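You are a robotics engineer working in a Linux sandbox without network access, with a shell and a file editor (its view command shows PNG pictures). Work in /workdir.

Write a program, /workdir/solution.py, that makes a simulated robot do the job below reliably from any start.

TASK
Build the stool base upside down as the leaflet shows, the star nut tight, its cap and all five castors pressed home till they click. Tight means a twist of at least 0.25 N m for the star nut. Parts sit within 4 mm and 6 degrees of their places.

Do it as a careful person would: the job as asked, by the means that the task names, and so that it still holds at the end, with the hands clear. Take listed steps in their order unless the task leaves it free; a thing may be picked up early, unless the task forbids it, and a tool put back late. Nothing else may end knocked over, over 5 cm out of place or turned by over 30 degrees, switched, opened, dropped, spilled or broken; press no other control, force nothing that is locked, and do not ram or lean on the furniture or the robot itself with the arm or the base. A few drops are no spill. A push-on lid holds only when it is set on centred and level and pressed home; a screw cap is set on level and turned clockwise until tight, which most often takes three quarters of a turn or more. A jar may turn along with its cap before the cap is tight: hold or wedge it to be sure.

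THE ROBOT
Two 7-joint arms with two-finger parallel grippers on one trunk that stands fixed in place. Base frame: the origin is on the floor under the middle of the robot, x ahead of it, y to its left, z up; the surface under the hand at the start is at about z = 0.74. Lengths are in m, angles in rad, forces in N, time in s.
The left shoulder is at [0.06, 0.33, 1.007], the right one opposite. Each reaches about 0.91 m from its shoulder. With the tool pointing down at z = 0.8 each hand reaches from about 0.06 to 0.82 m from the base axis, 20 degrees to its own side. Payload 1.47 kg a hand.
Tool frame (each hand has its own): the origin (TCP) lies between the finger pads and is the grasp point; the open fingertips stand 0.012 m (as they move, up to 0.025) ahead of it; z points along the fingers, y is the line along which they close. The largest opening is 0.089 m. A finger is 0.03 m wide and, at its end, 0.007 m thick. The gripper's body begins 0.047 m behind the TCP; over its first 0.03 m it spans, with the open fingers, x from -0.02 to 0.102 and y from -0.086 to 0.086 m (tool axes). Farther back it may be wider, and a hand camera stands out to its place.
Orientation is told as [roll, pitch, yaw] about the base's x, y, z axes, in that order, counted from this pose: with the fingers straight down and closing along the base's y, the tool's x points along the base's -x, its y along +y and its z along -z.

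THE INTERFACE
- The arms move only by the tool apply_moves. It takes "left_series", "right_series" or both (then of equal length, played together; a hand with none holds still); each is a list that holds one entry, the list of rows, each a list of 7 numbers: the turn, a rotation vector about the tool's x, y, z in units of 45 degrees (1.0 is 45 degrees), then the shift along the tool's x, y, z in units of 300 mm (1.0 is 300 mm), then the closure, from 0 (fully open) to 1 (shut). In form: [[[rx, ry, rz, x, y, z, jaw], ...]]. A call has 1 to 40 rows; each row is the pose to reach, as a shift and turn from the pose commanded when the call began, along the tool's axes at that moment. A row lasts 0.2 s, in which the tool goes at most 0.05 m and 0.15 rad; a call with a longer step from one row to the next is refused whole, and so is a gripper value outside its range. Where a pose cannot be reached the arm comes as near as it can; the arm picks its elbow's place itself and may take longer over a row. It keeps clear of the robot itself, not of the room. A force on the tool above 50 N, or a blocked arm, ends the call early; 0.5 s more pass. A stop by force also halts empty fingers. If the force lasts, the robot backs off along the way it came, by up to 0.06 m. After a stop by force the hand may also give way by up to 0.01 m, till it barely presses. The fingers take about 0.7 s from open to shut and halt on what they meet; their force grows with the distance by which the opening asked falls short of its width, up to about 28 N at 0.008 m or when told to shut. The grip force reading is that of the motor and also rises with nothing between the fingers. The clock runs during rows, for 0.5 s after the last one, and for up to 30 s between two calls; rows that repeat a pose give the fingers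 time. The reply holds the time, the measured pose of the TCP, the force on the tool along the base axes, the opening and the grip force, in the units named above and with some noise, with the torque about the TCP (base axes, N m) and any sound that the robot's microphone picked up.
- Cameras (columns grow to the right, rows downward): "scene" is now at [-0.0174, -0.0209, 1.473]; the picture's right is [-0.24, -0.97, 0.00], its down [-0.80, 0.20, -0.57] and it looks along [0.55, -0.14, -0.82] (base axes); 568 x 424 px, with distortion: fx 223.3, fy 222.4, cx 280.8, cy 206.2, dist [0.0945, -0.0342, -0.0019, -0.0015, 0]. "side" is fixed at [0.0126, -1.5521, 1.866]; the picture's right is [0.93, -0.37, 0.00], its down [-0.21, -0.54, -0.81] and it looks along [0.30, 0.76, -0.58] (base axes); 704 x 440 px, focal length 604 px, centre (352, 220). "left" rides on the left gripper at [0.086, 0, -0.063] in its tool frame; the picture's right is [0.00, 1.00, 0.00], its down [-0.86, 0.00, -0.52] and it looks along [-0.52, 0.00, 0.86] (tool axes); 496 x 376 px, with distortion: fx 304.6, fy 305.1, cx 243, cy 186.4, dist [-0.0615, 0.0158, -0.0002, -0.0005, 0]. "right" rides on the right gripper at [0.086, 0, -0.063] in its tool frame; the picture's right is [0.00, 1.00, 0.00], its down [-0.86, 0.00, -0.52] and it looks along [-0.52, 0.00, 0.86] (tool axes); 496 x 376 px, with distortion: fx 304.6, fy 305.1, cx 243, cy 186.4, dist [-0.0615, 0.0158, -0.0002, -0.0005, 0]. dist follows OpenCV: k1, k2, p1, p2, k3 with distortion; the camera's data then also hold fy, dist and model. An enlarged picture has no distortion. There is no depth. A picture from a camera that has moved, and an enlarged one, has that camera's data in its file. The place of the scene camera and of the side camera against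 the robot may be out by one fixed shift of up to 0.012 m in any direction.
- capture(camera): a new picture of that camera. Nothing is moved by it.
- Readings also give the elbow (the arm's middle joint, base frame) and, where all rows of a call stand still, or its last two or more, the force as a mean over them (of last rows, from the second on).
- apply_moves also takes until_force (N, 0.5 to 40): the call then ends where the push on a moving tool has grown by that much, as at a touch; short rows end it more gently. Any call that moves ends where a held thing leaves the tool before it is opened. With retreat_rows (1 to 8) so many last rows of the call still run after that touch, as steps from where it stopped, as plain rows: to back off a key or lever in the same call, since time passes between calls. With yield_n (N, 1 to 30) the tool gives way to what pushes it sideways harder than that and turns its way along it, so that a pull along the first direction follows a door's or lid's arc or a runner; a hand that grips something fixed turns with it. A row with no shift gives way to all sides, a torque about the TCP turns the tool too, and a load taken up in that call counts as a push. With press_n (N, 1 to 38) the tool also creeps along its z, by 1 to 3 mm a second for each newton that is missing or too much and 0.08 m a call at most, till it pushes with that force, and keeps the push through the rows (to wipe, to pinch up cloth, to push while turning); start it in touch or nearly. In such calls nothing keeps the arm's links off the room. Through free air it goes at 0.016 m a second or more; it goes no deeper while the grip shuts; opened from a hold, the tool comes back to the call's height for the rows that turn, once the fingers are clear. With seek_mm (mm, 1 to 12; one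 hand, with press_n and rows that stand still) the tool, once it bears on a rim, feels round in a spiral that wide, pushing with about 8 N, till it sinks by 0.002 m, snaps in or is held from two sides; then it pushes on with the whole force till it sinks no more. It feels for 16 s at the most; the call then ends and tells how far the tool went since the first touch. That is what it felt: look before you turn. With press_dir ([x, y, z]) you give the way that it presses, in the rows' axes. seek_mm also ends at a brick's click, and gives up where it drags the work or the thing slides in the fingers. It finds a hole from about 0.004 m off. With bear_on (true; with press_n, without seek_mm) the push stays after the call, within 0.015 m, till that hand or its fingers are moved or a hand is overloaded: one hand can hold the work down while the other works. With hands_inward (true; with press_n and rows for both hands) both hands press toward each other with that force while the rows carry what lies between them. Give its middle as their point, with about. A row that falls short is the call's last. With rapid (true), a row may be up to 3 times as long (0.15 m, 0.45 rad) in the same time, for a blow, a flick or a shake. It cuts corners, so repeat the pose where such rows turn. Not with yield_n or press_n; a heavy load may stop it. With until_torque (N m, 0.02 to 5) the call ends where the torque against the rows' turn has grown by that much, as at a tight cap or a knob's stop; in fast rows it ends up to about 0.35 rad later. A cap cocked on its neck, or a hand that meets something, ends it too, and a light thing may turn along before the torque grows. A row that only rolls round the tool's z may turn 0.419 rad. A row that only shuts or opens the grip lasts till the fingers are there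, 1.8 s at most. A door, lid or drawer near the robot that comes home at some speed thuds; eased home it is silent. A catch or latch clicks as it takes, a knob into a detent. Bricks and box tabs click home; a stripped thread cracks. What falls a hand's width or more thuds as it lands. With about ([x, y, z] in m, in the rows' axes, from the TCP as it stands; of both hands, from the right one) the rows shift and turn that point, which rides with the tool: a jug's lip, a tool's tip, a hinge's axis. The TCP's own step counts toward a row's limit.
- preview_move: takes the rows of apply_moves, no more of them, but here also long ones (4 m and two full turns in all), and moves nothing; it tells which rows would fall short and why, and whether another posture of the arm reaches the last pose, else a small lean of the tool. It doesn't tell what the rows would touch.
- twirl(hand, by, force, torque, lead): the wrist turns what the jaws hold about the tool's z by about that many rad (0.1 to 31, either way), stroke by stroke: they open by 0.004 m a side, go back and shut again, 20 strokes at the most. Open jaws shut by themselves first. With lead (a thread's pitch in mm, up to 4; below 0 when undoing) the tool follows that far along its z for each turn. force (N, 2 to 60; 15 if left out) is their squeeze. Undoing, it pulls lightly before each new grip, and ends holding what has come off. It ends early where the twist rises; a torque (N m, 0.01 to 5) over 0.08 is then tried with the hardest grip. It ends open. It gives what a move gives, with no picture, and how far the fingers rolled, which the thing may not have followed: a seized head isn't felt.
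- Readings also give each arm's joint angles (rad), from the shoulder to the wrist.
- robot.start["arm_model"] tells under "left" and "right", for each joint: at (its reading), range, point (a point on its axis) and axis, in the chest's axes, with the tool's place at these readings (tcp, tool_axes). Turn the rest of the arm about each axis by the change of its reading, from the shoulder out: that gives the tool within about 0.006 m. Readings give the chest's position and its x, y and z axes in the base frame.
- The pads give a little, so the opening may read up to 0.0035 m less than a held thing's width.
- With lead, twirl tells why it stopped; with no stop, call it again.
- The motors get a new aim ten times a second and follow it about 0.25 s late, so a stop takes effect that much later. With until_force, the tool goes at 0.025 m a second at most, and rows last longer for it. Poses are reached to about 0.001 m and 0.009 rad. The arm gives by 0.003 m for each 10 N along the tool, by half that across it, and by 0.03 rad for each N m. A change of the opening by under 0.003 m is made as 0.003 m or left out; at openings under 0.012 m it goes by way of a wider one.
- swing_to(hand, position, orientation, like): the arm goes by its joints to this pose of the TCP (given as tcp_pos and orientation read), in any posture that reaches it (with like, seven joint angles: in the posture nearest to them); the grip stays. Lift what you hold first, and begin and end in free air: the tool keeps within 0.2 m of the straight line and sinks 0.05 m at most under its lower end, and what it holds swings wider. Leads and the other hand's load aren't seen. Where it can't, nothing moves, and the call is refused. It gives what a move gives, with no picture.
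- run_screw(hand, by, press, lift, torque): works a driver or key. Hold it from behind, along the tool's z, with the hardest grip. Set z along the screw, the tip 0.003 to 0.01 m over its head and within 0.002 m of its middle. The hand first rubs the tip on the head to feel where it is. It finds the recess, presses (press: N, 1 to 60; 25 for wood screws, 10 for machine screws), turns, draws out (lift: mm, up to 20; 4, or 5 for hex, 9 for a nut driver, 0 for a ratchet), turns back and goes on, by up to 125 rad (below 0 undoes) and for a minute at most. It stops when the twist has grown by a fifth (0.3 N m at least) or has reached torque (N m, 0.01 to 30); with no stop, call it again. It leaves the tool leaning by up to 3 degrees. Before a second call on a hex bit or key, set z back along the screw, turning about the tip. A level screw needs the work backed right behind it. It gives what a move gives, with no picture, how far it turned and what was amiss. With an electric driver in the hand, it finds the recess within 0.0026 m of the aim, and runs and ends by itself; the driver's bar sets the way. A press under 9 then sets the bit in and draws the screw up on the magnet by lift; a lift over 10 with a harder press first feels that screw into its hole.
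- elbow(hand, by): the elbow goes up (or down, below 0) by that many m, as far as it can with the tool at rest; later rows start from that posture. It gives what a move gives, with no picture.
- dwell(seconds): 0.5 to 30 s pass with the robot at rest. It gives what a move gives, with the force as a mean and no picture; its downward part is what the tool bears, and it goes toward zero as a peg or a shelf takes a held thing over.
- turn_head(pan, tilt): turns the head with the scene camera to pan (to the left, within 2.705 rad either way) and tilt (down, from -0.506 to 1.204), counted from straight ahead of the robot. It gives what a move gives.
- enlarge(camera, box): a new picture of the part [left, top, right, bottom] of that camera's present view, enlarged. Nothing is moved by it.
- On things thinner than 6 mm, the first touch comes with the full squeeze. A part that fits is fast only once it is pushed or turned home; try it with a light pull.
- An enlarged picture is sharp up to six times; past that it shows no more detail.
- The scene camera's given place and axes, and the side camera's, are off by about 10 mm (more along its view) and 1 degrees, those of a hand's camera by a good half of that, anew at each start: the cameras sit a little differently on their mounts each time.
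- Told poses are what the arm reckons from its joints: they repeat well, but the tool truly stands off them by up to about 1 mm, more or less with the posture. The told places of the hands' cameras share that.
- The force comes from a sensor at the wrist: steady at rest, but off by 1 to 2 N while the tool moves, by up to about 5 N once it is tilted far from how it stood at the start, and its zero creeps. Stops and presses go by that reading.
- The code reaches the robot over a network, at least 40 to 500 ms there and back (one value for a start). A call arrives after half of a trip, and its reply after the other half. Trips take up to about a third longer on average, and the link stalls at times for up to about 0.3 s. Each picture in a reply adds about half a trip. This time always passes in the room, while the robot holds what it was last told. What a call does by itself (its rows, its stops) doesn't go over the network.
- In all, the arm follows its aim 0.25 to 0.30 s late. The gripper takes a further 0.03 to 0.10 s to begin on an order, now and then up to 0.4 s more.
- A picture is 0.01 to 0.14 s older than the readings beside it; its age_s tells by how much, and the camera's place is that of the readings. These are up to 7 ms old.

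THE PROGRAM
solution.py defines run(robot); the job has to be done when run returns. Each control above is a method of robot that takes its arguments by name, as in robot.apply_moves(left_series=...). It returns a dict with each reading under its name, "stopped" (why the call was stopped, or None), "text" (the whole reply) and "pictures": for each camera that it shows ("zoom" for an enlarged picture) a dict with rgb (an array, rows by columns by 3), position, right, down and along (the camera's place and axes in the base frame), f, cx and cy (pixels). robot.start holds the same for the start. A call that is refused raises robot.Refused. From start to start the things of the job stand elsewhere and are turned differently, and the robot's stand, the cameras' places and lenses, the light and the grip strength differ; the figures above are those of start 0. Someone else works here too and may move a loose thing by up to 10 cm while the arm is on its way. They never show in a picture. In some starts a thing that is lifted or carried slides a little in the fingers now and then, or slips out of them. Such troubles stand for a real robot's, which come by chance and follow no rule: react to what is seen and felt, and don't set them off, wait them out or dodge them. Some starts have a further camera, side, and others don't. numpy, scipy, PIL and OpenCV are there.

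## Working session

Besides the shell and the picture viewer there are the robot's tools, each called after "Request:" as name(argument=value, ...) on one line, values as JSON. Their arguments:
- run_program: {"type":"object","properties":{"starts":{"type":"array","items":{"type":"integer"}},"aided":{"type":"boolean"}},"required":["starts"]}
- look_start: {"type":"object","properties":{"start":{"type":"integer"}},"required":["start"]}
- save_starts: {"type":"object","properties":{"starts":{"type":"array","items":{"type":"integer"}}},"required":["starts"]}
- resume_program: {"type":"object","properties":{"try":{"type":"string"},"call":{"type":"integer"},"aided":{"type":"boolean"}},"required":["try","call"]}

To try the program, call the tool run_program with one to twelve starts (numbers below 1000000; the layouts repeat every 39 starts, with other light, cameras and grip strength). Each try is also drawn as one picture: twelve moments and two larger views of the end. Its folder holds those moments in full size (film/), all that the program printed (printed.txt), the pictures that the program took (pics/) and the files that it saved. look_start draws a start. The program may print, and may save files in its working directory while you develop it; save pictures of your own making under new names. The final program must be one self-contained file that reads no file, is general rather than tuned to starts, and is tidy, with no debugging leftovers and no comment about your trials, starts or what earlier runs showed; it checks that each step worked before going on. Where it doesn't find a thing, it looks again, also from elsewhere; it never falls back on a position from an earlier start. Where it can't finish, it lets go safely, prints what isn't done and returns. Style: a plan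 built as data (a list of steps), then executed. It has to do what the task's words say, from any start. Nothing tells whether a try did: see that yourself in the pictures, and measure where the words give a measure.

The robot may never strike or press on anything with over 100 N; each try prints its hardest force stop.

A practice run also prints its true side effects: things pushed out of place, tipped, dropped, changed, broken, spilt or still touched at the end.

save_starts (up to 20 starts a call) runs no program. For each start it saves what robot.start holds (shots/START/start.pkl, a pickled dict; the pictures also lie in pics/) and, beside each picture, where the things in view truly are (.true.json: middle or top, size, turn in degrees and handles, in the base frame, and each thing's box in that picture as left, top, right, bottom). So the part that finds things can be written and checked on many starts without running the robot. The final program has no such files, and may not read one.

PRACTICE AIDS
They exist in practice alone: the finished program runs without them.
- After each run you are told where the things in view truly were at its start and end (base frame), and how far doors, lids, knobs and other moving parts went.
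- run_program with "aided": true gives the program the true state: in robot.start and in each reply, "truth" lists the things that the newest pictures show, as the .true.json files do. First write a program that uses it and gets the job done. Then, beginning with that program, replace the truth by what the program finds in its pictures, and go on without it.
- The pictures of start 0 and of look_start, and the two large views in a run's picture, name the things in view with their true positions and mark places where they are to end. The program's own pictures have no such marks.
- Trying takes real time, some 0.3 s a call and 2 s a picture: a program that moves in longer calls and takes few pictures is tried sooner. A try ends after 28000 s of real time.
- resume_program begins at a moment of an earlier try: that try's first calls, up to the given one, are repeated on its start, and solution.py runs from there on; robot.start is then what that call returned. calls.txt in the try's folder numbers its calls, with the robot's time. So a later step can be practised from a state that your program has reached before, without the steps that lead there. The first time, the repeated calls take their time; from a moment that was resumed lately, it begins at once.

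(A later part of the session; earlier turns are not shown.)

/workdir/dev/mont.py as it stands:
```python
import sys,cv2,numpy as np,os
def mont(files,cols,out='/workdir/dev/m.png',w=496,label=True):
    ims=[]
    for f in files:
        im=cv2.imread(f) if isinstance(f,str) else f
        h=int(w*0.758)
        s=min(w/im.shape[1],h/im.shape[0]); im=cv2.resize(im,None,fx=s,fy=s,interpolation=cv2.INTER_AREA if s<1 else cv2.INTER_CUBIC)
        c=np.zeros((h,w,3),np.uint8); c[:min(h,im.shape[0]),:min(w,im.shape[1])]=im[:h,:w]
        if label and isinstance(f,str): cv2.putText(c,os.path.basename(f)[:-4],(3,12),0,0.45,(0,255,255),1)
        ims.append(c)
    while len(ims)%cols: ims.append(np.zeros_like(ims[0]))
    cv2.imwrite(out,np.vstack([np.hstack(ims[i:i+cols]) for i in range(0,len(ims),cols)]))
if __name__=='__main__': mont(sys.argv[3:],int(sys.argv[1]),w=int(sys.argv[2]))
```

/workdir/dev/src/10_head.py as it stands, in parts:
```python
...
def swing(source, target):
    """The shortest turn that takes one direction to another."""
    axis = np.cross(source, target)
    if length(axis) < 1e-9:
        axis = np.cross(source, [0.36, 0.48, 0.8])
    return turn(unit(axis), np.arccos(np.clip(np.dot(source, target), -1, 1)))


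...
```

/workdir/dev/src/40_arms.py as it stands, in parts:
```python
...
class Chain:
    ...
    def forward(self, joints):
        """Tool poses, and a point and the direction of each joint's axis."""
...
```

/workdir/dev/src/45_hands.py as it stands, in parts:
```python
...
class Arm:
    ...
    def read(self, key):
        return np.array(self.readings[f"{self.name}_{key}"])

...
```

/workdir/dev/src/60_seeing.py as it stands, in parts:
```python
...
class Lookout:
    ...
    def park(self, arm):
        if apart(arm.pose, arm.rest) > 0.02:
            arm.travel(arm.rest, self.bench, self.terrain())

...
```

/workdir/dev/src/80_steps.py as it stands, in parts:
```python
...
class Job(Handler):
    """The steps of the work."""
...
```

```bash
cd /workdir/dev; cat src/80_steps.py src/90_run.py
```

```text
# ---------------------------------------------------------------------------------------------- steps

PUSH_FITS = ("cap", "castor")
NUT_PITCH = 1.5             # mm
NUT_TWIST = 0.45            # N m; the job asks for 0.25 at least


class Job(Handler):
    """The steps of the work."""

    def __init__(self, robot):
        super().__init__(robot)
        self.under_way = None       # the part that is being fitted, and its place

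    def make_room(self):
        """One move toward a clear site with the hub in its middle."""
        bench, hub = self.bench, self.bench.hub
        self.make_sure(hub)
        if self.site is None:
            self.site = choose_site(bench, self.arms)
        arrived = apart(self.site, hub.pose) < 0.008 and tilt_of(hub.pose) < 2 * DEG
        hindrances = [thing for thing in in_the_way(bench, self.site) if thing.name != "leg"]
        hindrances += [] if arrived else in_the_way(bench, self.site, hub_only=True)
        if hindrances:
            self.shift_away(hindrances[0])
        elif arrived:
            hub.place = np.eye(4)
        else:
            goals = [self.site @ turn(Z, 72 * DEG * k) for k in range(5)]
            plan = plan_transfer(self.arms, hub, goals, self.terrain(hub), False)
            if plan is None:
                return self.shift_away(hub)
            self.pick(plan)
            self.set_down(plan.arm, goals[plan.goal])
            self.make_sure(hub, plan.arm)

    def blockers(self, place, *but):
        """The loose things that lie where a leg in this place would be."""
        ground = footprint([(LEG, self.bench.hub.pose @ place)], 0.006)
        return [thing for thing in self.bench.things
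                if thing.free and thing not in but and (ground & footprint([thing.body])).any()]

    def plan_fitting(self, thing):
        """The best transfer of a part to a place in the assembly, and that place."""
        bench = self.bench
        places = [place for place in places_for(thing.name, bench) if thing.name != "leg" or not self.blockers(place, thing)]
        plan = plan_transfer(self.arms, thing, [bench.hub.pose @ place for place in places], self.terrain(thing), True)
        debug("plan", thing.name, thing.middle, plan and plan.cost)
        return (plan, places[plan.goal]) if plan else None

    def choose_part(self, name):
        """The transfer and the place for the next part of a kind, after clearing the way as needed."""
        bench = self.bench
        for _ in range(14):
            parts = sorted((thing for thing in bench.all(name) if thing.free), key=lambda thing: apart(thing.pose, bench.hub.pose))
            if not parts:
                raise Trouble(f"no {name} was found")
            choices = []
            for part in parts:
                choices += filter(None, [self.plan_fitting(part)])
                if choices and choices[-1][0].cost < (4.5 if name == "castor" else 3):
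                    break
            plan, place = min(choices, key=lambda choice: choice[0].cost, default=(None, None))
            part = plan.thing if plan else parts[0]
            if not part.sure:
                self.make_sure(part, plan and plan.arm)
            elif plan:
                return plan, place
            else:
                blockers = [self.blockers(place) for place in places_for(name, bench)] if name == "leg" else []
                self.shift_away(min(blockers, key=len)[0] if blockers and all(blockers) else part)
        raise Trouble(f"no {name} could be brought into a fit grip")

    def line_up(self, arm, place):
        """Corrects the load over its place in the assembly, till it is 2 mm from entering; returns that place."""
        thing, hub = arm.load, self.bench.hub
        mouth, entry = MOUTH[thing.name], ENTRY[thing.name]
        for height in (0.008, 0.002, 0.002, 0.002):
            view = arm.look(carry(hub.pose @ place, mouth) + [0, 0, entry], 0.09 if thing.name in ("plate", "castor") else 0.05)
            self.see_load(arm, view)
            if thing.name == "castor":
                place = self.see_socket(place, view, side_on=True)
            else:
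                self.see_core(view)
            if thing.name != "leg":
                place = spun_like(place, inv(hub.pose) @ thing.pose, mouth)
            goal = lifted(hub.pose @ place, entry + height)
            miss = carry(thing.pose, mouth) - carry(goal, mouth)
            debug("line up", (miss * 1000).round(2), (difference(goal, thing.pose)[3:] / DEG).round(2))
            if length(miss[:2]) < 0.5 * MM and abs(miss[2]) < 1 * MM and length(difference(goal, thing.pose)[3:]) < 1 * DEG:
                break
            arm.glide(goal @ inv(arm.hold), 0.01, 2)
        return place

    def height_over(self, thing, place):
        """How high a part still is over its place."""
        return (carry(thing.pose, MOUTH[thing.name]) - carry(self.bench.hub.pose @ place, MOUTH[thing.name]))[2]

    def lower(self, arm, place):
        """Lets the load down toward its place till it bears on something; tells whether it has gone in."""
        thing = arm.load
        beyond = 1 * MM - WASHER_DROP if thing.name == "washer" else 2 * MM
        arm.move(lifted(arm.pose, -self.height_over(thing, place) - beyond), 0.002, until_force=4)
        debug("short", self.height_over(thing, place))
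        return self.height_over(thing, place) < {"leg": 2, "plate": 2, "washer": 8, "nut": 15, "cap": 4.5, "castor": 15}[thing.name] * MM

    def insert(self, arm, place):
        """Lets the load into its place, feeling for the way in where it bears on a rim; returns that place."""
        thing = arm.load
        self.travel(arm, lifted(self.bench.hub.pose @ place @ inv(arm.hold), ENTRY[thing.name] + 0.02))
        for _ in range(3):
            place = self.line_up(arm, place)
            arm.sounds = ""
            if self.lower(arm, place):
                return place
            arm.press(12, 4, seek_mm=4)
            if arm.clicked or self.lower(arm, place):
                return place
            arm.glide(lifted(arm.pose, ENTRY[thing.name] + 0.015 - self.height_over(thing, place)), 0.005)
        raise Trouble(f"the {thing.name} did not go in")

    def fit_part(self, name):
        """Brings one part into the assembly, or presses down one that is in but not home."""
        for thing in self.bench.fitted(name):
            if not thing.home:
                return self.press_down(thing)
        plan, place = self.choose_part(name)
        arm, thing = plan.arm, plan.thing
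        if name == "castor":
            for view in self.close_views(arm, carry(self.bench.hub.pose @ place, STEM_ROOT), 0.03, 1):
                place = self.see_socket(place, view, side_on=False)
        self.pick(plan)
        self.under_way = thing, place
        place = self.insert(arm, place)
        for force in (18, 28, 38) if name in PUSH_FITS else ():
            if arm.clicked or self.height_over(thing, place) < -3 * MM:
                break
            arm.press(force, 5)
            debug("short", self.height_over(thing, place))
        thing.clicked = arm.clicked
        self.release(arm)
        self.confirm(thing, place, [arm.look(thing.middle, thing.kind.shape.radius + 0.02)])
        self.under_way = None

    def confirm(self, thing, place, views):
        """Checks in pictures that a part is in its place, and whether it is home there."""
        if not self.see_seat(thing, place, views):
            raise Trouble(f"the {thing.name} is not seen in its place")
        height = self.height_over(thing, place)
        thing.home = thing.clicked and height < 5 * MM if thing.name in PUSH_FITS else thing.name != "nut" and height < 3.3 * MM
        if thing.home:
            thing.place = place if thing.name == "leg" else spun_like(place, thing.place, MOUTH[thing.name])
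            thing.pose = self.bench.hub.pose @ thing.place
        if thing.home and thing.name == "leg":
            self.see_leg(thing, views)
        debug_state(self, thing.name + "_done")

    def press_down(self, thing):
        """Presses on a fitted part from above with the fingertips; plate and washer are pressed beside the stud."""
        gap = 0.016 if thing.name in ("plate", "washer") else 0.0
        spot = {"leg": [-45, 0, 35.2], "castor": [6, 0, 25], "plate": [0, 0, 13], "washer": [0, 0, 2], "cap": [0, 0, 12]}
        point = carry(thing.pose, np.multiply(spot[thing.name], MM)) + (finger_reach(gap) + 0.03) * Z
        yaws = np.arange(0, 360, 30 if thing.kind.period == 0 else 180) * DEG + heading(thing.pose[:3, 0])
        tools = np.array([tool_at(point, yaw, lean * DEG) for yaw in yaws for lean in (0, 12, 24)])
        terrain = self.terrain()
        costs = [arm.reach(tools, terrain, 0.03)[1] + terrain.crowding(tools, [gap]) + 4 * lean_of(tools) for arm in self.arms]
        hand, best = np.unravel_index(np.argmin(costs), np.shape(costs))
        if np.isinf(np.min(costs)):
            raise Trouble(f"no hand gets over the {thing.name}")
        arm, tool = self.arms[hand], tools[best]
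        tool = shift(*finger_reach(gap) * (-Z - tool[:3, 2])) @ tool
        self.travel(arm, tool)
        arm.set_gap(gap)
        arm.sounds = ""
        if not arm.move(lifted(tool, -0.04), 0.003, until_force=3)["stopped"]:
            raise Trouble(f"the fingers did not meet the {thing.name}")
        for force in (24, 38) if thing.name in PUSH_FITS else (12,):
            if not arm.clicked:
                arm.press(force, 6)
        arm.glide(lifted(arm.pose, 0.04), 0.01)
        place = home_place(thing)
        self.under_way, thing.place, thing.clicked = (thing, place), None, True
        self.confirm(thing, place, self.two_views(thing, arm))
        self.under_way = None
        if not thing.home:
            thing.place, thing.sure = (thing.place, True) if thing.name in PUSH_FITS else (None, False)
            raise Trouble(f"the {thing.name} does not go home")

    def tighten(self):
        """One hand holds a leg while the other screws the nut down till it is tight."""
        bench = self.bench
        nut = bench.fitted("nut")[0]
        place = home_place(nut)
        turner, yaw, leg, grasp = plan_tightening(bench, self.arms)
        holder = self.other(turner)
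        for arm in self.arms:
            arm.open_wide()

        def over_nut(height, yaw):
            return tool_at(bench.hub.pose[:3, 3] * [1, 1, 0] + (nut.pose[2, 3] + finger_reach(0.042) + 2.5 * MM + height) * Z, yaw)

        def see_nut():
            view = turner.look(nut.middle, 0.06)
            self.see_core(view)
            if not self.see_seat(nut, place, [view]):
                raise Trouble("the nut is not seen on the stud")
            return self.height_over(nut, place)

        self.travel(turner, over_nut(0.03, yaw))
        around = self.terrain(extra=[(TURNING_HAND, bench.hub.pose)])
        holder.travel(lifted(leg.pose @ grasp.tool, FEELING_HEIGHT), bench, around)
        self.see_leg(leg, [holder.look(leg.middle, 0.1)])
        self.close_on(holder, leg, grasp)
        height, tight = see_nut(), False
        for _ in range(5):
            turner.jaw = 1 - 0.056 / WIDEST
            yaw = heading(turner.pose[:3, 0])
            turner.glide(over_nut(0.02, yaw), 0.02, 3)
            if turner.move(over_nut(0, yaw), 0.004, until_force=6)["stopped"]:
                raise Trouble("the fingers met something on their way down to the nut")
            angle = min(31.0, 2 * np.pi * (max(height, 0) / MM / NUT_PITCH + 1))
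            reply = turner.call("twirl", hand=turner.name, by=float(angle), force=15, torque=NUT_TWIST, lead=NUT_PITCH)
            turner.jaw = 1 - turner.gap / WIDEST
            turner.move(lifted(turner.pose, 0.03), 0.01)
            turner.unwind()
            height = see_nut()
            if "torque asked" in (reply["stopped"] or ""):
                tight = height < 3 * MM
                break
        self.release(holder)
        holder.travel(holder.rest, bench, around)
        if not tight:
            raise Trouble("the nut did not come down tight")
        nut.home = True
        debug_state(self, "tight")

    def recover(self):
        """Frees the hands and finds everything anew, also a part that may have come to rest in its place."""
        self.free_hands()
        if not self.calibrated:
            return
        bench, views = self.bench, self.photograph_bench()
        if bench.fitted("hub"):
            self.find_base(views)
        if self.under_way:
            (thing, place), self.under_way = self.under_way, None
            thing.pose, thing.place = bench.hub.pose @ place, None
            self.see_seat(thing, place, self.two_views(thing))
        self.site = bench.hub.pose if bench.fitted("leg") else None
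        self.take_stock(views, bench.assembly() if bench.fitted("leg") else [])


# ----------------------------------------------------------------------------------------------- plan

@dataclass(frozen=True)
class Step:
    title: str
    action: callable        # does the step, or one part of it
    done: callable          # tells whether all of it is done


def all_home(name):
    return lambda job: sum(thing.home for thing in job.bench.fitted(name)) == KINDS[name].count


def fit_one(name):
    return lambda job: job.fit_part(name)


PLAN = [
    Step("find the parts", Job.get_bearings, lambda job: job.calibrated),
    Step("set the hub where the base has room", Job.make_room, lambda job: bool(job.bench.fitted("hub"))),
    Step("drop the five legs into the hub", fit_one("leg"), all_home("leg")),
    Step("lay the clamp plate over the stud", fit_one("plate"), all_home("plate")),
    Step("lay the washer on the plate", fit_one("washer"), all_home("washer")),
    Step("set the star nut on the stud", fit_one("nut"), lambda job: bool(job.bench.fitted("nut"))),
    Step("screw the star nut tight", Job.tighten, all_home("nut")),
    Step("press the cap home", fit_one("cap"), all_home("cap")),
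    Step("press the five castors home", fit_one("castor"), all_home("castor")),
]
SETBACKS = (Trouble, ValueError, IndexError, cv2.error)     # the last three come of pictures that show too little
MOST_TROUBLES = 5       # in a row
MOST_ACTIONS = 80


def execute(job):
    """Works through the plan, and takes up again a step that failed; returns the steps that are left."""
    troubles, shaken = 0, False
    for _ in range(MOST_ACTIONS):
        step = next((step for step in PLAN if not step.done(job)), None)
        if step is None or troubles > MOST_TROUBLES:
            break
        try:
            if shaken:
                job.recover()
                shaken = False
            else:
                debug_state(job, step.title.replace(" ", "_")[:16])
                step.action(job)
                troubles = 0
        except SETBACKS as trouble:
            print(f"{step.title}: {trouble}")
            debug("TROUBLE", step.title, trouble, "" if isinstance(trouble, Trouble) else __import__("traceback").format_exc())
            troubles, shaken = troubles + 1, True
    return [step for step in PLAN if not step.done(job)]


def withdraw(job):
    """Leaves both hands empty and clear of the work; a load that finds no place is let down where it is."""
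    for attempt in range(4):
        try:
            for arm in job.arms:
                if arm.load and attempt > 1:
                    arm.move(lifted(arm.pose, job.bench.level - arm.pose[2, 3]), 0.01, until_force=4)
                    job.release(arm)
            job.free_hands()
            for arm in job.arms:
                job.park(arm)
            return
        except SETBACKS as trouble:
            print(f"withdrawing: {trouble}")


def run(robot):
    job = debug_start(robot)
    try:
        left = execute(job)
        debug_state(job, "end")
        withdraw(job)
        print("not done: " + "; ".join(step.title for step in left) if left else "all steps are done")
    except Exception:
        import traceback; debug(traceback.format_exc()); print(traceback.format_exc()[-500:])
```

```bash
cd /workdir/dev; cat t_ref.py; cat ed.py; cat dv.py; cat t_side.py | head -50; cat lg.py; ls ../runs | tail -15; grep -h "refused" ../runs/016_start*/calls.txt | sort | uniq -c | sort -rn | head
```

```text
from dv import *
import re,sys
np.set_printoptions(precision=2,suppress=True,linewidth=200)
st=pickle.load(open('/workdir/shots/0/start.pkl','rb'));C={h[0]:Chain(st,h) for h in HANDS}
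for f in sorted(glob.glob('/workdir/runs/'+sys.argv[1]+'*/log.txt')):
    L=open(f).read().split('\n');last=None
    for i,l in enumerate(L):
        if l.startswith('refused'):
            nxt=next(x for x in L[i:] if re.match(r'\s+#\d+ t=',x));h=nxt.split()[2]
            a,b=[np.array(x.split(),float) for x in re.findall(r'\[(.*?)\]',l)]
            key=(l.split()[1],a.round(0).tolist())
            if key==last: continue
            last=key
            P,pts,_=C[h].forward(np.array([a,b]));way=C[h].forward(np.linspace(a,b,30))[0][:,:3,3]
            d=unit(way[-1]-way[0]);off=length(np.cross(way-way[0],d)).max()
            print(f[14:25],h,l.split()[1:3],'tcp',P[0,:3,3],P[1,:3,3],'wrist',pts[0,5],pts[1,5],'dq',b-a,'off',off.round(2),'sink',(min(way[0,2],way[-1,2])-way[:,2].min()).round(2))
import glob
def sub(old,new,count=1):
    hits=[f for f in sorted(glob.glob('/workdir/dev/src/*.py')) if old in open(f).read()]
    assert len(hits)==1,(len(hits),old[:80])
    s=open(hits[0]).read()
    assert count==0 or s.count(old)==count,(s.count(old),old[:80])
    open(hits[0],'w').write(s.replace(old,new))
def between(start,end,new):
    hits=[f for f in sorted(glob.glob('/workdir/dev/src/*.py')) if start in open(f).read()]
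    assert len(hits)==1,(len(hits),start)
    s=open(hits[0]).read();a=s.index(start);b=s.index(end,a+1) if end else len(s)
    open(hits[0],'w').write(s[:a]+new+s[b:])
import glob,pickle,time,os
for _f in sorted(glob.glob('/workdir/dev/src/*.py')): exec(compile(open(_f).read(),_f,'exec'))
from mont import mont
def pk(f,lens,gap=0.0889):
    z=pickle.load(open(f,'rb'));v=View(z['pictures']['zoom'],lens,gap);v.truth=z.get('truth',[]);return v
def overlay(v,bodies,others=(),s=1,gamma=0.7,crop=None):
    im=(255*(v.rgb[:,:,::-1]/255)**gamma).astype(np.uint8).copy()
    if s!=1: im=cv2.resize(im,None,fx=s,fy=s,interpolation=cv2.INTER_CUBIC)
    px=np.zeros((0,2))
    if bodies:
        _,px,_=visible_edges(v,bodies,others)
        for p in px: cv2.circle(im,tuple((((p+.5)*s-.5)*16).astype(int)),8,(0,255,0),-1,cv2.LINE_AA,4)
    if crop and len(px):
        c=(px.min(0)+px.max(0))/2*s;r=max((px.max(0)-px.min(0))*[1,1.32])*s*crop/2
        im=cv2.getRectSubPix(im,(int(2*r),int(2*r/1.32)),tuple(map(float,c)))
    return im
def vv(run,n):
    z=pickle.load(open(f'{run}/v{n:04d}.pkl','rb'));p=dict(z['picture']);p['rgb']=cv2.imdecode(p['rgb'],1)
    v=View(p,Lens([z.get('offset',np.zeros(6))],z['error'],z['hue']),z['gap']);v.truth=z['truth'];v.number=n;v.hand=z['hand'];return v
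def show(run,ns,cols=3,w=496,s=1,gamma=0.7,raw=False):
    ims=[]
    for n in ns:
        v=vv(run,n);bodies=[];others=[]
        for f in sorted(glob.glob(f'{run}/f{n:04d}_*.pkl')):
            z=pickle.load(open(f,'rb'));bodies+=[(KINDS[a].shape,p) for a,p in z['bodies']]
        im=overlay(v,[] if raw else bodies,s=s,gamma=gamma);cv2.putText(im,str(n),(3,14),0,0.5,(0,255,255),1);ims.append(im)
    mont(ims,cols,w=w)
from dv import *
np.set_printoptions(precision=3,suppress=True,linewidth=200)
def load(run,tag):
    return debug_restore(None,pickle.load(open(sorted(glob.glob(f'/workdir/runs/{run}/s*{tag}*.pkl'))[-1],'rb')))
def tell(plan,goal):
    if not plan: print('   none');return
    pk=plan.thing.pose@plan.grasp.tool; pl=goal@plan.grasp.tool
    print('  ',plan.arm.name,'cost',round(plan.cost,2),'pick lean',round(lean_of(pk)/DEG),'slope',round(pk[2,1],2),'place lean',round(lean_of(pl)/DEG),'slope',round(pl[2,1],2),'tilt',round(tilt_of(goal)/DEG),'at',goal[:3,3],'tcp in thing',plan.grasp.tool[:3,3]*1000,'w',round(plan.grasp.width*1000,1))
def aside(job,t):
    t0=time.time()
    for goals,costs in spare_places(job.bench,job.arms,t,job.site):
        plan=plan_transfer(job.arms,t,goals,job.terrain(t),False,costs);print(' aside',len(goals),round(time.time()-t0,1),'s');tell(plan,plan and goals[plan.goal])
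        if plan: return plan,goals
if __name__=='__main__':
  for run in ('015_start44','015_start42','015_start45'):
    job=load(run,'end');b=job.bench
    for t in b.things:
        if t.name=='leg' and t.free:
            print(run,t.middle,round(tilt_of(t.pose)/DEG));t0=time.time();r=job.plan_fitting(t);print(round(time.time()-t0,1),'s');aside(job,t)
import sys,glob,re,os
run=sys.argv[1]
if not os.path.isdir(run): run=sorted(glob.glob(f'/workdir/runs/*{run}'))[-1]
a=int(sys.argv[2]) if len(sys.argv)>2 else 0; b=int(sys.argv[3]) if len(sys.argv)>3 else 10**9
mode=sys.argv[4] if len(sys.argv)>4 else 'n'   # a: all calls, n: only notable calls
n=0
for l in open(run+'/log.txt'):
    l=l.rstrip(); m=re.match(r'\s+#(\d+)',l)
    if m: n=int(m.group(1))
    if not a<=n<=b: continue
    if m:
        if mode!='a' and not ('{' in l or 'stopped' in l or "['" in l or '["' in l): continue
        l=l.strip().replace('the force on the tool changed by as much as was asked; the commanded pose now lies on the row\'s line, as ','').replace(', ',' ')
        l=re.sub(r"'press_dir': \[.*?\]",'',l)
    print(re.sub(r' +',' ',l)[:int(os.environ.get('W',230))])
015_start45
015_start48
015_start50
016_start41
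016_start49
016_start56
016_start57
016_start63
016_start64
016_start68
016_start78
016_start81
016_start83
016_start84
016_start89
```

```bash
cd /workdir; for r in runs/016_start*; do echo "== $r"; cut -c1-160 $r/printed.txt | uniq -c | head -14; done; df -h /workdir | tail -1
```

```text
== runs/016_start41
      1 set the hub where the base has room: the hub slipped out of the fingers
      1 set the hub where the base has room: the left arm did not swing through (stopped (left hand): the held thing left the tool; the commanded pose is now the measur
      1 drop the five legs into the hub: the base is not where it was seen
      1 set the star nut on the stud: the nut slipped out of the fingers
      6 press the five castors home: no free way for the right hand
      2 withdrawing: no free way for the right hand
      1 not done: press the five castors home
== runs/016_start49
      2 press the five castors home: no free way for the right hand
      1 all steps are done
== runs/016_start56
      1 find the parts: the hub was not seen well enough to calibrate on
      1 drop the five legs into the hub: the base is not where it was seen
      6 press the five castors home: no free way for the right hand
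      1 not done: press the five castors home
== runs/016_start57
      1 drop the five legs into the hub: the leg is no longer where it was
      1 drop the five legs into the hub: the leg is not where it was seen
      1 drop the five legs into the hub: the leg is no longer where it was
      1 press the five castors home: a leg is not where it was fitted
      1 press the five castors home: the fingers met something on their way down to the castor
      1 press the five castors home: the castor is not in the fingers as it was taken
      1 press the five castors home: a leg is not where it was fitted
      6 press the five castors home: the fingers met something on their way down to the castor
      1 not done: press the five castors home
== runs/016_start63
      1 find the parts: the hub was not seen well enough to calibrate on
      6 press the cap home: no free way for the left hand
      2 withdrawing: no free way for the left hand
      1 not done: press the cap home; press the five castors home
== runs/016_start64
      1 all steps are done
== runs/016_start68
      6 drop the five legs into the hub: no leg could be brought into a fit grip
      1 not done: drop the five legs into the hub; lay the clamp plate over the stud; lay the washer on the plate; set the star nut on the stud; screw the star nut tigh
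== runs/016_start78
      1 drop the five legs into the hub: the leg is no longer where it was
      1 press the five castors home: the castor is not in the fingers as it was taken
      2 press the five castors home: the castor is not seen in its place
      1 press the five castors home: the castor slipped out of the fingers
      1 all steps are done
== runs/016_start81
      6 drop the five legs into the hub: no free way for the left hand
      4 withdrawing: no free way for the left hand
      1 not done: drop the five legs into the hub; lay the clamp plate over the stud; lay the washer on the plate; set the star nut on the stud; screw the star nut tigh
== runs/016_start83
      1 drop the five legs into the hub: the leg is no longer where it was
      6 press the cap home: no free way for the left hand
      2 withdrawing: no free way for the left hand
      1 not done: press the cap home; press the five castors home
== runs/016_start84
      1 drop the five legs into the hub: the leg is not in the fingers as it was taken
      6 press the cap home: no cap could be brought into a fit grip
      1 not done: press the cap home; press the five castors home
== runs/016_start89
      1 press the five castors home: the castor is not seen in its place
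      2 press the five castors home: no free way for the right hand
      1 press the five castors home: the castor slipped out of the fingers
      3 press the five castors home: no free way for the right hand
      2 withdrawing: no free way for the right hand
      1 not done: press the five castors home
/dev/vda        252G  3.8G   78G   5% /
```

```bash
cd /workdir/dev; python3 t_ref.py 016 | cut -c1-260 | head -40; grep -h "swing" ../runs/016_start83/calls.txt | tail -3 | cut -c1-400; grep -n "refused" ../runs/016_start83/log.txt | head -3
```

```text
016_start41 r ['0', '0.04'] tcp [ 0.41 -0.04  0.92] [ 0.38 -0.12  0.94] wrist [ 0.33 -0.25  1.06] [0.37 0.01 1.16] dq [ 0.46  0.35  0.05 -0.78  1.01  2.17 -1.71] off 0.15 sink 0.02
016_start41 r ['0', '0.09'] tcp [ 0.41 -0.04  0.97] [ 0.38 -0.12  0.99] wrist [ 0.37 -0.23  1.14] [0.37 0.02 1.21] dq [ 0.49  0.38  0.   -0.65  1.6   2.3  -2.43] off 0.2 sink 0.0
016_start41 r ['1', '0'] tcp [ 0.41 -0.04  0.97] [ 0.42 -0.3   1.08] wrist [ 0.37 -0.23  1.14] [ 0.35 -0.31  1.33] dq [-0.21 -0.27  0.02 -0.31  1.91  1.89 -1.38] off 0.19 sink 0.0
016_start41 r ['0', '0'] tcp [ 0.41 -0.04  0.97] [0.46 0.26 0.88] wrist [ 0.37 -0.23  1.14] [0.28 0.23 1.06] dq [ 0.85  1.05 -0.11 -1.27  1.33  1.53  0.23] off 0.17 sink 0.0
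016_start41 r ['1', '0'] tcp [ 0.41 -0.04  0.97] [ 0.42 -0.3   1.08] wrist [ 0.37 -0.23  1.14] [ 0.35 -0.31  1.33] dq [-0.21 -0.27  0.02 -0.31  1.91  1.89 -1.38] off 0.19 sink 0.0
016_start41 r ['0', '0'] tcp [ 0.41 -0.04  0.97] [0.46 0.26 0.88] wrist [ 0.37 -0.23  1.14] [0.28 0.23 1.06] dq [ 0.85  1.05 -0.11 -1.27  1.33  1.53  0.23] off 0.17 sink 0.0
016_start41 r ['1', '0'] tcp [ 0.41 -0.04  0.97] [ 0.42 -0.3   1.08] wrist [ 0.37 -0.23  1.14] [ 0.35 -0.31  1.33] dq [-0.21 -0.27  0.02 -0.31  1.91  1.89 -1.38] off 0.19 sink 0.0
016_start41 r ['0', '0'] tcp [ 0.41 -0.04  0.97] [0.46 0.26 0.88] wrist [ 0.37 -0.23  1.14] [0.28 0.23 1.06] dq [ 0.85  1.05 -0.11 -1.27  1.33  1.53  0.23] off 0.17 sink 0.0
016_start41 r ['1', '0'] tcp [ 0.41 -0.04  0.97] [ 0.42 -0.3   1.08] wrist [ 0.37 -0.23  1.14] [ 0.35 -0.31  1.33] dq [-0.21 -0.27  0.02 -0.31  1.91  1.89 -1.38] off 0.19 sink 0.0
016_start41 r ['0', '0'] tcp [ 0.41 -0.04  0.97] [0.46 0.26 0.88] wrist [ 0.37 -0.23  1.14] [0.28 0.23 1.06] dq [ 0.85  1.05 -0.11 -1.27  1.33  1.53  0.23] off 0.17 sink 0.0
016_start41 r ['1', '0'] tcp [ 0.41 -0.04  0.97] [ 0.42 -0.3   1.08] wrist [ 0.37 -0.23  1.14] [ 0.35 -0.31  1.33] dq [-0.21 -0.27  0.02 -0.31  1.91  1.89 -1.38] off 0.19 sink 0.0
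016_start41 r ['0', '0'] tcp [ 0.41 -0.04  0.97] [0.46 0.26 0.88] wrist [ 0.37 -0.23  1.14] [0.28 0.23 1.06] dq [ 0.85  1.05 -0.11 -1.27  1.33  1.53  0.23] off 0.17 sink 0.0
016_start41 r ['1', '0'] tcp [ 0.41 -0.04  0.97] [ 0.42 -0.3   1.08] wrist [ 0.37 -0.23  1.14] [ 0.35 -0.31  1.33] dq [-0.21 -0.27  0.02 -0.31  1.91  1.89 -1.38] off 0.19 sink 0.0
016_start41 r ['0', '0'] tcp [ 0.41 -0.04  0.97] [0.46 0.26 0.88] wrist [ 0.37 -0.23  1.14] [0.28 0.23 1.06] dq [ 0.85  1.05 -0.11 -1.27  1.33  1.53  0.23] off 0.17 sink 0.0
016_start41 r ['1', '0'] tcp [ 0.41 -0.04  0.97] [ 0.42 -0.3   1.08] wrist [ 0.37 -0.23  1.14] [ 0.35 -0.31  1.33] dq [-0.21 -0.27  0.02 -0.31  1.91  1.89 -1.38] off 0.19 sink 0.0
016_start41 r ['0', '0'] tcp [ 0.41 -0.04  0.97] [0.46 0.26 0.88] wrist [ 0.37 -0.23  1.14] [0.28 0.23 1.06] dq [ 0.85  1.05 -0.11 -1.27  1.33  1.53  0.23] off 0.17 sink 0.0
016_start41 r ['1', '0'] tcp [ 0.41 -0.04  0.97] [ 0.42 -0.3   1.08] wrist [ 0.37 -0.23  1.14] [ 0.35 -0.31  1.33] dq [-0.21 -0.27  0.02 -0.31  1.91  1.89 -1.38] off 0.19 sink 0.0
016_start49 r ['0', '0'] tcp [ 0.36 -0.52  0.87] [0.55 0.21 0.9 ] wrist [ 0.13 -0.48  0.99] [0.36 0.21 1.08] dq [ 1.96  1.14  0.08 -2.04  0.45  1.76 -2.06] off 0.29 sink 0.02
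016_start49 r ['0', '0.04'] tcp [ 0.36 -0.52  0.91] [0.55 0.21 0.94] wrist [ 0.14 -0.52  1.05] [0.36 0.21 1.11] dq [ 1.93  1.27  0.15 -1.95  0.98  1.7  -2.65] off 0.33 sink 0.0
016_start49 r ['0', '0.09'] tcp [ 0.36 -0.52  0.96] [0.55 0.21 0.99] wrist [ 0.16 -0.55  1.13] [0.35 0.21 1.16] dq [ 2.06  1.35 -0.05 -1.87  1.46  1.86 -3.35] off 0.38 sink 0.0
016_start49 r ['1', '0'] tcp [ 0.36 -0.52  0.96] [ 0.42 -0.3   1.08] wrist [ 0.16 -0.55  1.13] [ 0.34 -0.31  1.33] dq [ 1.15  0.02  0.07 -0.6   2.01  1.97 -1.29] off 0.2 sink 0.0
016_start49 r ['0', '0.04'] tcp [ 0.59 -0.25  0.92] [0.54 0.21 0.94] wrist [ 0.4  -0.35  1.05] [0.35 0.21 1.11] dq [ 1.48  0.83 -0.5  -1.47  0.27  1.49 -2.47] off 0.13 sink 0.01
016_start49 r ['1', '0'] tcp [ 0.59 -0.25  0.92] [ 0.42 -0.3   1.08] wrist [ 0.4  -0.35  1.05] [ 0.34 -0.31  1.33] dq [ 0.55 -0.5  -0.38 -0.35  0.84  1.68 -0.51] off 0.09 sink 0.0
016_start49 r ['1', '0'] tcp [ 0.42 -0.1   1.08] [0.54 0.21 0.9 ] wrist [ 0.36 -0.14  1.33] [0.35 0.21 1.07] dq [ 0.56  1.13 -0.2  -0.87 -0.63 -0.24 -3.94] off 0.06 sink 0.0
016_start49 r ['0', '0'] tcp [0.49 0.3  0.87] [0.55 0.21 0.9 ] wrist [0.31 0.22 1.04] [0.36 0.16 1.08] dq [-0.12 -0.18  0.02  0.21 -0.08  0.01 -3.08] off 0.0 sink 0.0
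016_start49 r ['0', '0.04'] tcp [0.48 0.3  0.91] [0.55 0.21 0.94] wrist [0.31 0.23 1.08] [0.36 0.16 1.11] dq [-0.12 -0.17  0.02  0.2  -0.08  0.02 -3.09] off 0.0 sink 0.0
016_start56 r ['0', '0.04'] tcp [ 0.56 -0.22  0.92] [0.52 0.26 0.95] wrist [ 0.32 -0.21  1.  ] [0.38 0.13 1.12] dq [ 0.48  0.54 -0.02 -1.25 -0.82  1.17 -2.32] off 0.06 sink 0.0
016_start56 r ['0', '0.09'] tcp [ 0.56 -0.22  0.97] [0.52 0.26 1.  ] wrist [ 0.32 -0.18  1.06] [0.38 0.13 1.17] dq [ 0.42  0.64 -0.02 -1.26 -1.16  1.16 -2.  ] off 0.06 sink 0.0
016_start56 r ['1', '0'] tcp [ 0.56 -0.22  0.97] [ 0.42 -0.3   1.08] wrist [ 0.32 -0.18  1.06] [ 0.34 -0.31  1.33] dq [-0.37 -0.37 -0.01 -0.47 -0.98  1.92  0.73] off 0.08 sink 0.0
016_start56 r ['0', '0.04'] tcp [ 0.57 -0.22  0.92] [0.53 0.26 0.95] wrist [ 0.32 -0.21  1.  ] [0.38 0.13 1.12] dq [ 0.42  0.52  0.04 -1.25 -0.87  1.19 -2.31] off 0.06 sink 0.0
016_start56 r ['0', '0.09'] tcp [ 0.57 -0.23  0.97] [0.53 0.26 1.  ] wrist [ 0.33 -0.18  1.06] [0.38 0.13 1.17] dq [ 0.35  0.62  0.05 -1.25 -1.2   1.19 -1.99] off 0.06 sink 0.0
016_start56 r ['1', '0'] tcp [ 0.57 -0.23  0.97] [ 0.42 -0.3   1.08] wrist [ 0.33 -0.18  1.06] [ 0.34 -0.31  1.33] dq [-0.44 -0.4   0.06 -0.45 -1.02  1.94  0.74] off 0.09 sink 0.0
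016_start56 r ['0', '0.04'] tcp [ 0.57 -0.23  0.92] [0.53 0.26 0.95] wrist [ 0.32 -0.21  1.  ] [0.38 0.13 1.11] dq [ 0.45  0.51  0.02 -1.22 -0.88  1.15 -2.27] off 0.06 sink 0.0
016_start56 r ['0', '0.09'] tcp [ 0.57 -0.23  0.97] [0.53 0.26 1.  ] wrist [ 0.33 -0.18  1.06] [0.38 0.13 1.16] dq [ 0.37  0.61  0.04 -1.22 -1.21  1.14 -1.96] off 0.06 sink 0.0
016_start56 r ['1', '0'] tcp [ 0.57 -0.23  0.97] [ 0.42 -0.3   1.08] wrist [ 0.33 -0.18  1.06] [ 0.34 -0.31  1.33] dq [-0.42 -0.41  0.05 -0.45 -1.01  1.94  0.72] off 0.09 sink 0.0
016_start56 r ['0', '0.04'] tcp [ 0.57 -0.23  0.92] [0.52 0.26 0.95] wrist [ 0.33 -0.2   1.  ] [0.38 0.12 1.11] dq [ 0.47  0.51 -0.   -1.18 -0.93  1.13 -2.23] off 0.06 sink 0.0
016_start56 r ['0', '0.09'] tcp [ 0.57 -0.23  0.97] [0.52 0.26 1.  ] wrist [ 0.34 -0.18  1.06] [0.38 0.13 1.16] dq [ 0.39  0.6   0.02 -1.16 -1.27  1.13 -1.9 ] off 0.06 sink 0.0
016_start56 r ['1', '0'] tcp [ 0.57 -0.23  0.97] [ 0.42 -0.3   1.08] wrist [ 0.34 -0.18  1.06] [ 0.34 -0.31  1.33] dq [-0.41 -0.41  0.04 -0.42 -1.06  1.93  0.77] off 0.1 sink 0.0
016_start56 r ['0', '0.04'] tcp [ 0.57 -0.23  0.92] [0.53 0.26 0.95] wrist [ 0.32 -0.21  1.  ] [0.39 0.13 1.12] dq [ 0.45  0.52  0.01 -1.27 -0.84  1.22 -2.36] off 0.06 sink 0.0
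016_start56 r ['0', '0.09'] tcp [ 0.57 -0.23  0.97] [0.53 0.26 1.  ] wrist [ 0.33 -0.18  1.06] [0.38 0.13 1.17] dq [ 0.37  0.63  0.03 -1.28 -1.16  1.22 -2.05] off 0.06 sink 0.0
533 1433.3 s swing_to
537 1450.3 s swing_to
552 1566.8 s swing_to
878:refused 0 0 [ 0.145  0.003 -0.234  2.826  0.611 -0.51  -0.257] [-0.2308  0.3643 -0.1498  1.8155  0.1011  1.3127  0.0967]
880:refused 0 0.04 [ 0.131 -0.131 -0.126  2.733  1.112 -0.403 -0.724] [-0.2298  0.3193 -0.1528  1.7596  0.0925  1.4128  0.106 ]
882:refused 0 0.09 [ 0.108 -0.195 -0.084  2.48   1.911 -0.396 -1.567] [-0.2293  0.2815 -0.1563  1.6662  0.0855  1.5432  0.1155]
```

```bash
cd /workdir/dev; cat build.py; cat x_castor.py; grep -n "refused" ../runs/016_start49/log.txt | cut -c1-200; grep -n "refused" ../runs/016_start56/log.txt | head -4| cut -c1-200;  grep -n "refused" ../runs/016_start89/log.txt | head -6| cut -c1-200; grep -n "refused" ../runs/016_start63/log.txt | head -4| cut -c1-200; grep -n "refused" ../runs/016_start41/log.txt | head -4| cut -c1-200; for s in 57 64 68 78 81 84; do echo $s; grep -c refused ../runs/016_start$s/log.txt; done
```

```text
import glob,sys,zlib,base64
s=''.join(open(f).read() for f in sorted(glob.glob('/workdir/dev/src/*.py')))
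for f in sys.argv[1:]:
    if f.endswith('.pkl'): s+='\nSTATE="'+base64.b64encode(zlib.compress(open(f,'rb').read())).decode()+'"\n'
    else: s+='\n\n'+open(f).read()
open('/workdir/solution.py','w').write(s); compile(s,'s','exec')
PLAN[3:8] = []
905:refused 0 0 [-0.756 -0.171 -0.37   3.037 -1.091 -0.586  0.291] [ 1.2032  0.9723 -0.2865  0.9994 -0.6391  1.1723 -1.773 ]
907:refused 0 0.04 [-0.73  -0.333 -0.436  2.901 -1.609 -0.461  0.824] [ 1.2001  0.9387 -0.2823  0.9501 -0.6304  1.2347 -1.8283]
909:refused 0 0.09 [-0.866 -0.426 -0.232  2.707 -2.075 -0.534  1.438] [ 1.1914  0.9258 -0.2784  0.8394 -0.6148  1.3289 -1.9083]
910:refused 1 0 [-0.866 -0.426 -0.232  2.707 -2.075 -0.534  1.438] [ 0.285  -0.4022 -0.16    2.1056 -0.063   1.4339  0.1459]
911:refused 1 0.04 [-0.866 -0.426 -0.232  2.707 -2.075 -0.534  1.438] [ 0.285  -0.4022 -0.16    2.1056 -0.063   1.4339  0.1459]
912:refused 1 0.09 [-0.866 -0.426 -0.232  2.707 -2.075 -0.534  1.438] [ 0.285  -0.4022 -0.16    2.1056 -0.063   1.4339  0.1459]
913:refused 1 0 [-0.866 -0.426 -0.232  2.707 -2.075 -0.534  1.438] [ 0.2819 -0.4023 -0.1577  2.1058 -0.0621  1.4339 -1.4551]
914:refused 1 0.04 [-0.866 -0.426 -0.232  2.707 -2.075 -0.534  1.438] [ 0.2819 -0.4023 -0.1577  2.1058 -0.0621  1.4339 -1.4551]
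915:refused 1 0.09 [-0.866 -0.426 -0.232  2.707 -2.075 -0.534  1.438] [ 0.2819 -0.4023 -0.1577  2.1058 -0.0621  1.4339 -1.4551]
916:refused 1 0 [-0.866 -0.426 -0.232  2.707 -2.075 -0.534  1.438] [ 0.2831 -0.4019 -0.1587  2.1054 -0.0624  1.4339  1.7452]
917:refused 1 0.04 [-0.866 -0.426 -0.232  2.707 -2.075 -0.534  1.438] [ 0.2831 -0.4019 -0.1587  2.1054 -0.0624  1.4339  1.7452]
918:refused 1 0.09 [-0.866 -0.426 -0.232  2.707 -2.075 -0.534  1.438] [ 0.2831 -0.4019 -0.1587  2.1054 -0.0624  1.4339  1.7452]
919:refused 1 0 [-0.866 -0.426 -0.232  2.707 -2.075 -0.534  1.438] [ 0.7347 -0.1764 -0.149   1.9044 -0.0264  1.4117  0.5919]
920:refused 1 0.04 [-0.866 -0.426 -0.232  2.707 -2.075 -0.534  1.438] [ 0.7347 -0.1764 -0.149   1.9044 -0.0264  1.4117  0.5919]
921:refused 1 0.09 [-0.866 -0.426 -0.232  2.707 -2.075 -0.534  1.438] [ 0.7347 -0.1764 -0.149   1.9044 -0.0264  1.4117  0.5919]
922:refused 1 0 [-0.866 -0.426 -0.232  2.707 -2.075 -0.534  1.438] [ 0.7316 -0.1766 -0.1463  1.9047 -0.0259  1.4117 -1.0086]
923:refused 1 0.04 [-0.866 -0.426 -0.232  2.707 -2.075 -0.534  1.438] [ 0.7316 -0.1766 -0.1463  1.9047 -0.0259  1.4117 -1.0086]
924:refused 1 0.09 [-0.866 -0.426 -0.232  2.707 -2.075 -0.534  1.438] [ 0.7316 -0.1766 -0.1463  1.9047 -0.0259  1.4117 -1.0086]
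925:refused 1 0 [-0.866 -0.426 -0.232  2.707 -2.075 -0.534  1.438] [ 0.733  -0.1763 -0.1478  1.9044 -0.0261  1.4117  2.1914]
926:refused 1 0.04 [-0.866 -0.426 -0.232  2.707 -2.075 -0.534  1.438] [ 0.733  -0.1763 -0.1478  1.9044 -0.0261  1.4117  2.1914]
927:refused 1 0.09 [-0.866 -0.426 -0.232  2.707 -2.075 -0.534  1.438] [ 0.733  -0.1763 -0.1478  1.9044 -0.0261  1.4117  2.1914]
1100:refused 0 0.04 [-0.262  0.093  0.215  2.452 -0.902 -0.251  0.651] [ 1.2204  0.9234 -0.2816  0.9843 -0.6355  1.2359 -1.8166]
1101:refused 1 0 [-0.262  0.093  0.215  2.452 -0.902 -0.251  0.651] [ 0.285  -0.4022 -0.16    2.1056 -0.063   1.4339  0.1459]
1102:refused 1 0.04 [-0.262  0.093  0.215  2.452 -0.902 -0.251  0.651] [ 0.285  -0.4022 -0.16    2.1056 -0.063   1.4339  0.1459]
1103:refused 1 0 [-0.262  0.093  0.215  2.452 -0.902 -0.251  0.651] [ 0.2819 -0.4023 -0.1577  2.1058 -0.0621  1.4339 -1.4551]
1104:refused 1 0.04 [-0.262  0.093  0.215  2.452 -0.902 -0.251  0.651] [ 0.2819 -0.4023 -0.1577  2.1058 -0.0621  1.4339 -1.4551]
1105:refused 1 0 [-0.262  0.093  0.215  2.452 -0.902 -0.251  0.651] [ 0.2831 -0.4019 -0.1587  2.1054 -0.0624  1.4339  1.7452]
1106:refused 1 0.04 [-0.262  0.093  0.215  2.452 -0.902 -0.251  0.651] [ 0.2831 -0.4019 -0.1587  2.1054 -0.0624  1.4339  1.7452]
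1107:refused 1 0 [-0.262  0.093  0.215  2.452 -0.902 -0.251  0.651] [ 0.7347 -0.1764 -0.149   1.9044 -0.0264  1.4117  0.5919]
1108:refused 1 0.04 [-0.262  0.093  0.215  2.452 -0.902 -0.251  0.651] [ 0.7347 -0.1764 -0.149   1.9044 -0.0264  1.4117  0.5919]
1109:refused 1 0 [-0.262  0.093  0.215  2.452 -0.902 -0.251  0.651] [ 0.7316 -0.1766 -0.1463  1.9047 -0.0259  1.4117 -1.0086]
1110:refused 1 0.04 [-0.262  0.093  0.215  2.452 -0.902 -0.251  0.651] [ 0.7316 -0.1766 -0.1463  1.9047 -0.0259  1.4117 -1.0086]
1112:refused 1 0 [ 0.665 -0.175 -0.087  1.904 -0.016  1.41   2.178] [ 1.2229  0.9596 -0.2857  1.0295 -0.6434  1.1748 -1.7623]
1114:refused 1 0.04 [ 0.663 -0.175 -0.086  1.906 -0.016  1.41   2.178] [ 1.2204  0.9234 -0.2816  0.9843 -0.6355  1.2359 -1.8166]
1116:refused 1 0.09 [ 0.663 -0.175 -0.086  1.906 -0.016  1.41   2.178] [ 1.2132  0.9047 -0.2778  0.8834 -0.6215  1.3268 -1.8943]
1186:refused 0 0 [ 1.316  0.97  -0.316  1.108 -0.625  0.85   1.545] [ 1.2006  0.7938 -0.2935  1.3147 -0.7041  0.8616 -1.5386]
1188:refused 0 0.04 [ 1.314  0.92  -0.305  1.087 -0.609  0.906  1.492] [ 1.1963  0.7459 -0.2818  1.2834 -0.6852  0.9228 -1.5975]
1190:refused 0 0.09 [ 1.307  0.871 -0.295  1.031 -0.586  0.988  1.419] [ 1.1901  0.704  -0.2689  1.2164 -0.6583  1.0077 -1.6751]
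948:refused 0 0.04 [ 0.604  0.117 -0.164  2.651  0.565 -0.614 -0.229] [ 1.0824  0.6556 -0.1833  1.3985 -0.2591  0.558  -2.5448]
950:refused 0 0.09 [ 0.658 -0.028 -0.15   2.578  0.918 -0.489 -0.581] [ 1.074   0.6141 -0.1679  1.321  -0.2397  0.6733 -2.5853]
951:refused 1 0 [ 0.658 -0.028 -0.15   2.578  0.918 -0.489 -0.581] [ 0.2846 -0.4027 -0.1601  2.1063 -0.0631  1.4336  0.1456]
952:refused 1 0.04 [ 0.658 -0.028 -0.15   2.578  0.918 -0.489 -0.581] [ 0.2846 -0.4027 -0.1601  2.1063 -0.0631  1.4336  0.1456]
1069:refused 0 0.04 [ 0.428  0.093 -0.384  2.45   1.351 -0.368 -0.881] [ 0.8024  0.8709 -0.0817  0.8969  0.4259  2.0834  0.4931]
1071:refused 0 0.09 [ 0.398  0.033 -0.374  2.211  2.04  -0.414 -1.655] [ 0.7801  0.9144 -0.0673  0.6827  0.4586  2.2408  0.57  ]
1072:refused 1 0 [ 0.398  0.033 -0.374  2.211  2.04  -0.414 -1.655] [ 0.2842 -0.4029 -0.1602  2.1066 -0.0632  1.4336  0.1452]
1073:refused 1 0.04 [ 0.398  0.033 -0.374  2.211  2.04  -0.414 -1.655] [ 0.2842 -0.4029 -0.1602  2.1066 -0.0632  1.4336  0.1452]
1074:refused 1 0.09 [ 0.398  0.033 -0.374  2.211  2.04  -0.414 -1.655] [ 0.2842 -0.4029 -0.1602  2.1066 -0.0632  1.4336  0.1452]
1075:refused 1 0 [ 0.398  0.033 -0.374  2.211  2.04  -0.414 -1.655] [ 0.2812 -0.4025 -0.1578  2.1063 -0.0622  1.4335 -1.4559]
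767:refused 0 0 [-0.304  0.042 -0.009  2.787 -0.468 -0.497  0.194] [ 0.0174  0.4311 -0.1503  1.7172  0.0183  1.3473 -0.1372]
769:refused 0 0.04 [-0.309 -0.098 -0.082  2.735 -0.838 -0.358  0.517] [ 0.0182  0.3892 -0.1523  1.6598  0.012   1.4462 -0.1362]
771:refused 0 0.09 [-0.279 -0.148 -0.148  2.41  -2.023 -0.309  1.719] [ 0.0183  0.3556 -0.1547  1.5631  0.0069  1.5761 -0.1371]
772:refused 1 0 [-0.279 -0.148 -0.148  2.41  -2.023 -0.309  1.719] [ 0.2838 -0.4025 -0.1602  2.1059 -0.063   1.4338  0.1451]
860:refused 0 0.04 [ 0.522 -0.061 -0.225  2.627 -1.372 -0.445  0.848] [ 0.9857  0.2894 -0.1732  1.8442 -0.364   1.7269 -0.8616]
862:refused 0 0.09 [ 0.497 -0.136 -0.178  2.412 -1.974 -0.452  1.524] [ 0.992   0.2424 -0.1732  1.7634 -0.3775  1.8484 -0.9018]
863:refused 1 0 [ 0.497 -0.136 -0.178  2.412 -1.974 -0.452  1.524] [ 0.2844 -0.4017 -0.1601  2.1051 -0.063   1.4339  0.1453]
864:refused 1 0.04 [ 0.497 -0.136 -0.178  2.412 -1.974 -0.452  1.524] [ 0.2844 -0.4017 -0.1601  2.1051 -0.063   1.4339  0.1453]
57
2
64
21
68
0
78
6
81
0
84
0
```

```bash
cd /workdir/dev; cat > x_swing.py <<'EOF'
def run(robot):
    job = Job(robot)
    L, R = job.arms
    np.set_printoptions(precision=2, suppress=True, linewidth=200)
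    def go(arm, q, depth=0):
        q = np.array(q)
        try:
            arm.swing(arm.chain.forward(q[None])[0][0], q)
            print(' ' * depth, 'ok', arm.read('joint angles'))
            return True
        except Refusal as e:
            print(' ' * depth, 'REF', q, str(e)[28:330])
            if depth >= 3: return False
            half = (arm.read('joint angles') + q) / 2
            return go(arm, half, depth + 1) and go(arm, q, depth + 1)
    job.park(L); job.park(R)
    rest = {a: a.read('joint angles') for a in job.arms}
    for arm, a, b in [(L, [0.108,-0.195,-0.084,2.48,1.911,-0.396,-1.567], [-0.2293,0.2815,-0.1563,1.6662,0.0855,1.5432,0.1155]),
                      (R, [0.658,-0.028,-0.15,2.578,0.918,-0.489,-0.581], [0.2846,-0.4027,-0.1601,2.1063,-0.0631,1.4336,0.1456]),
                      (R, [1.307,0.871,-0.295,1.031,-0.586,0.988,1.419], [1.1901,0.704,-0.2689,1.2164,-0.6583,1.0077,-1.6751])]:
        a = np.array(a) - [0, 0.15, 0, 0, 0, 0, 0]
        print('there'); go(arm, a); print('on'); go(arm, b); print('back'); go(arm, rest[arm])
EOF
python3 build.py x_swing.py
```

```text
(no output)
```

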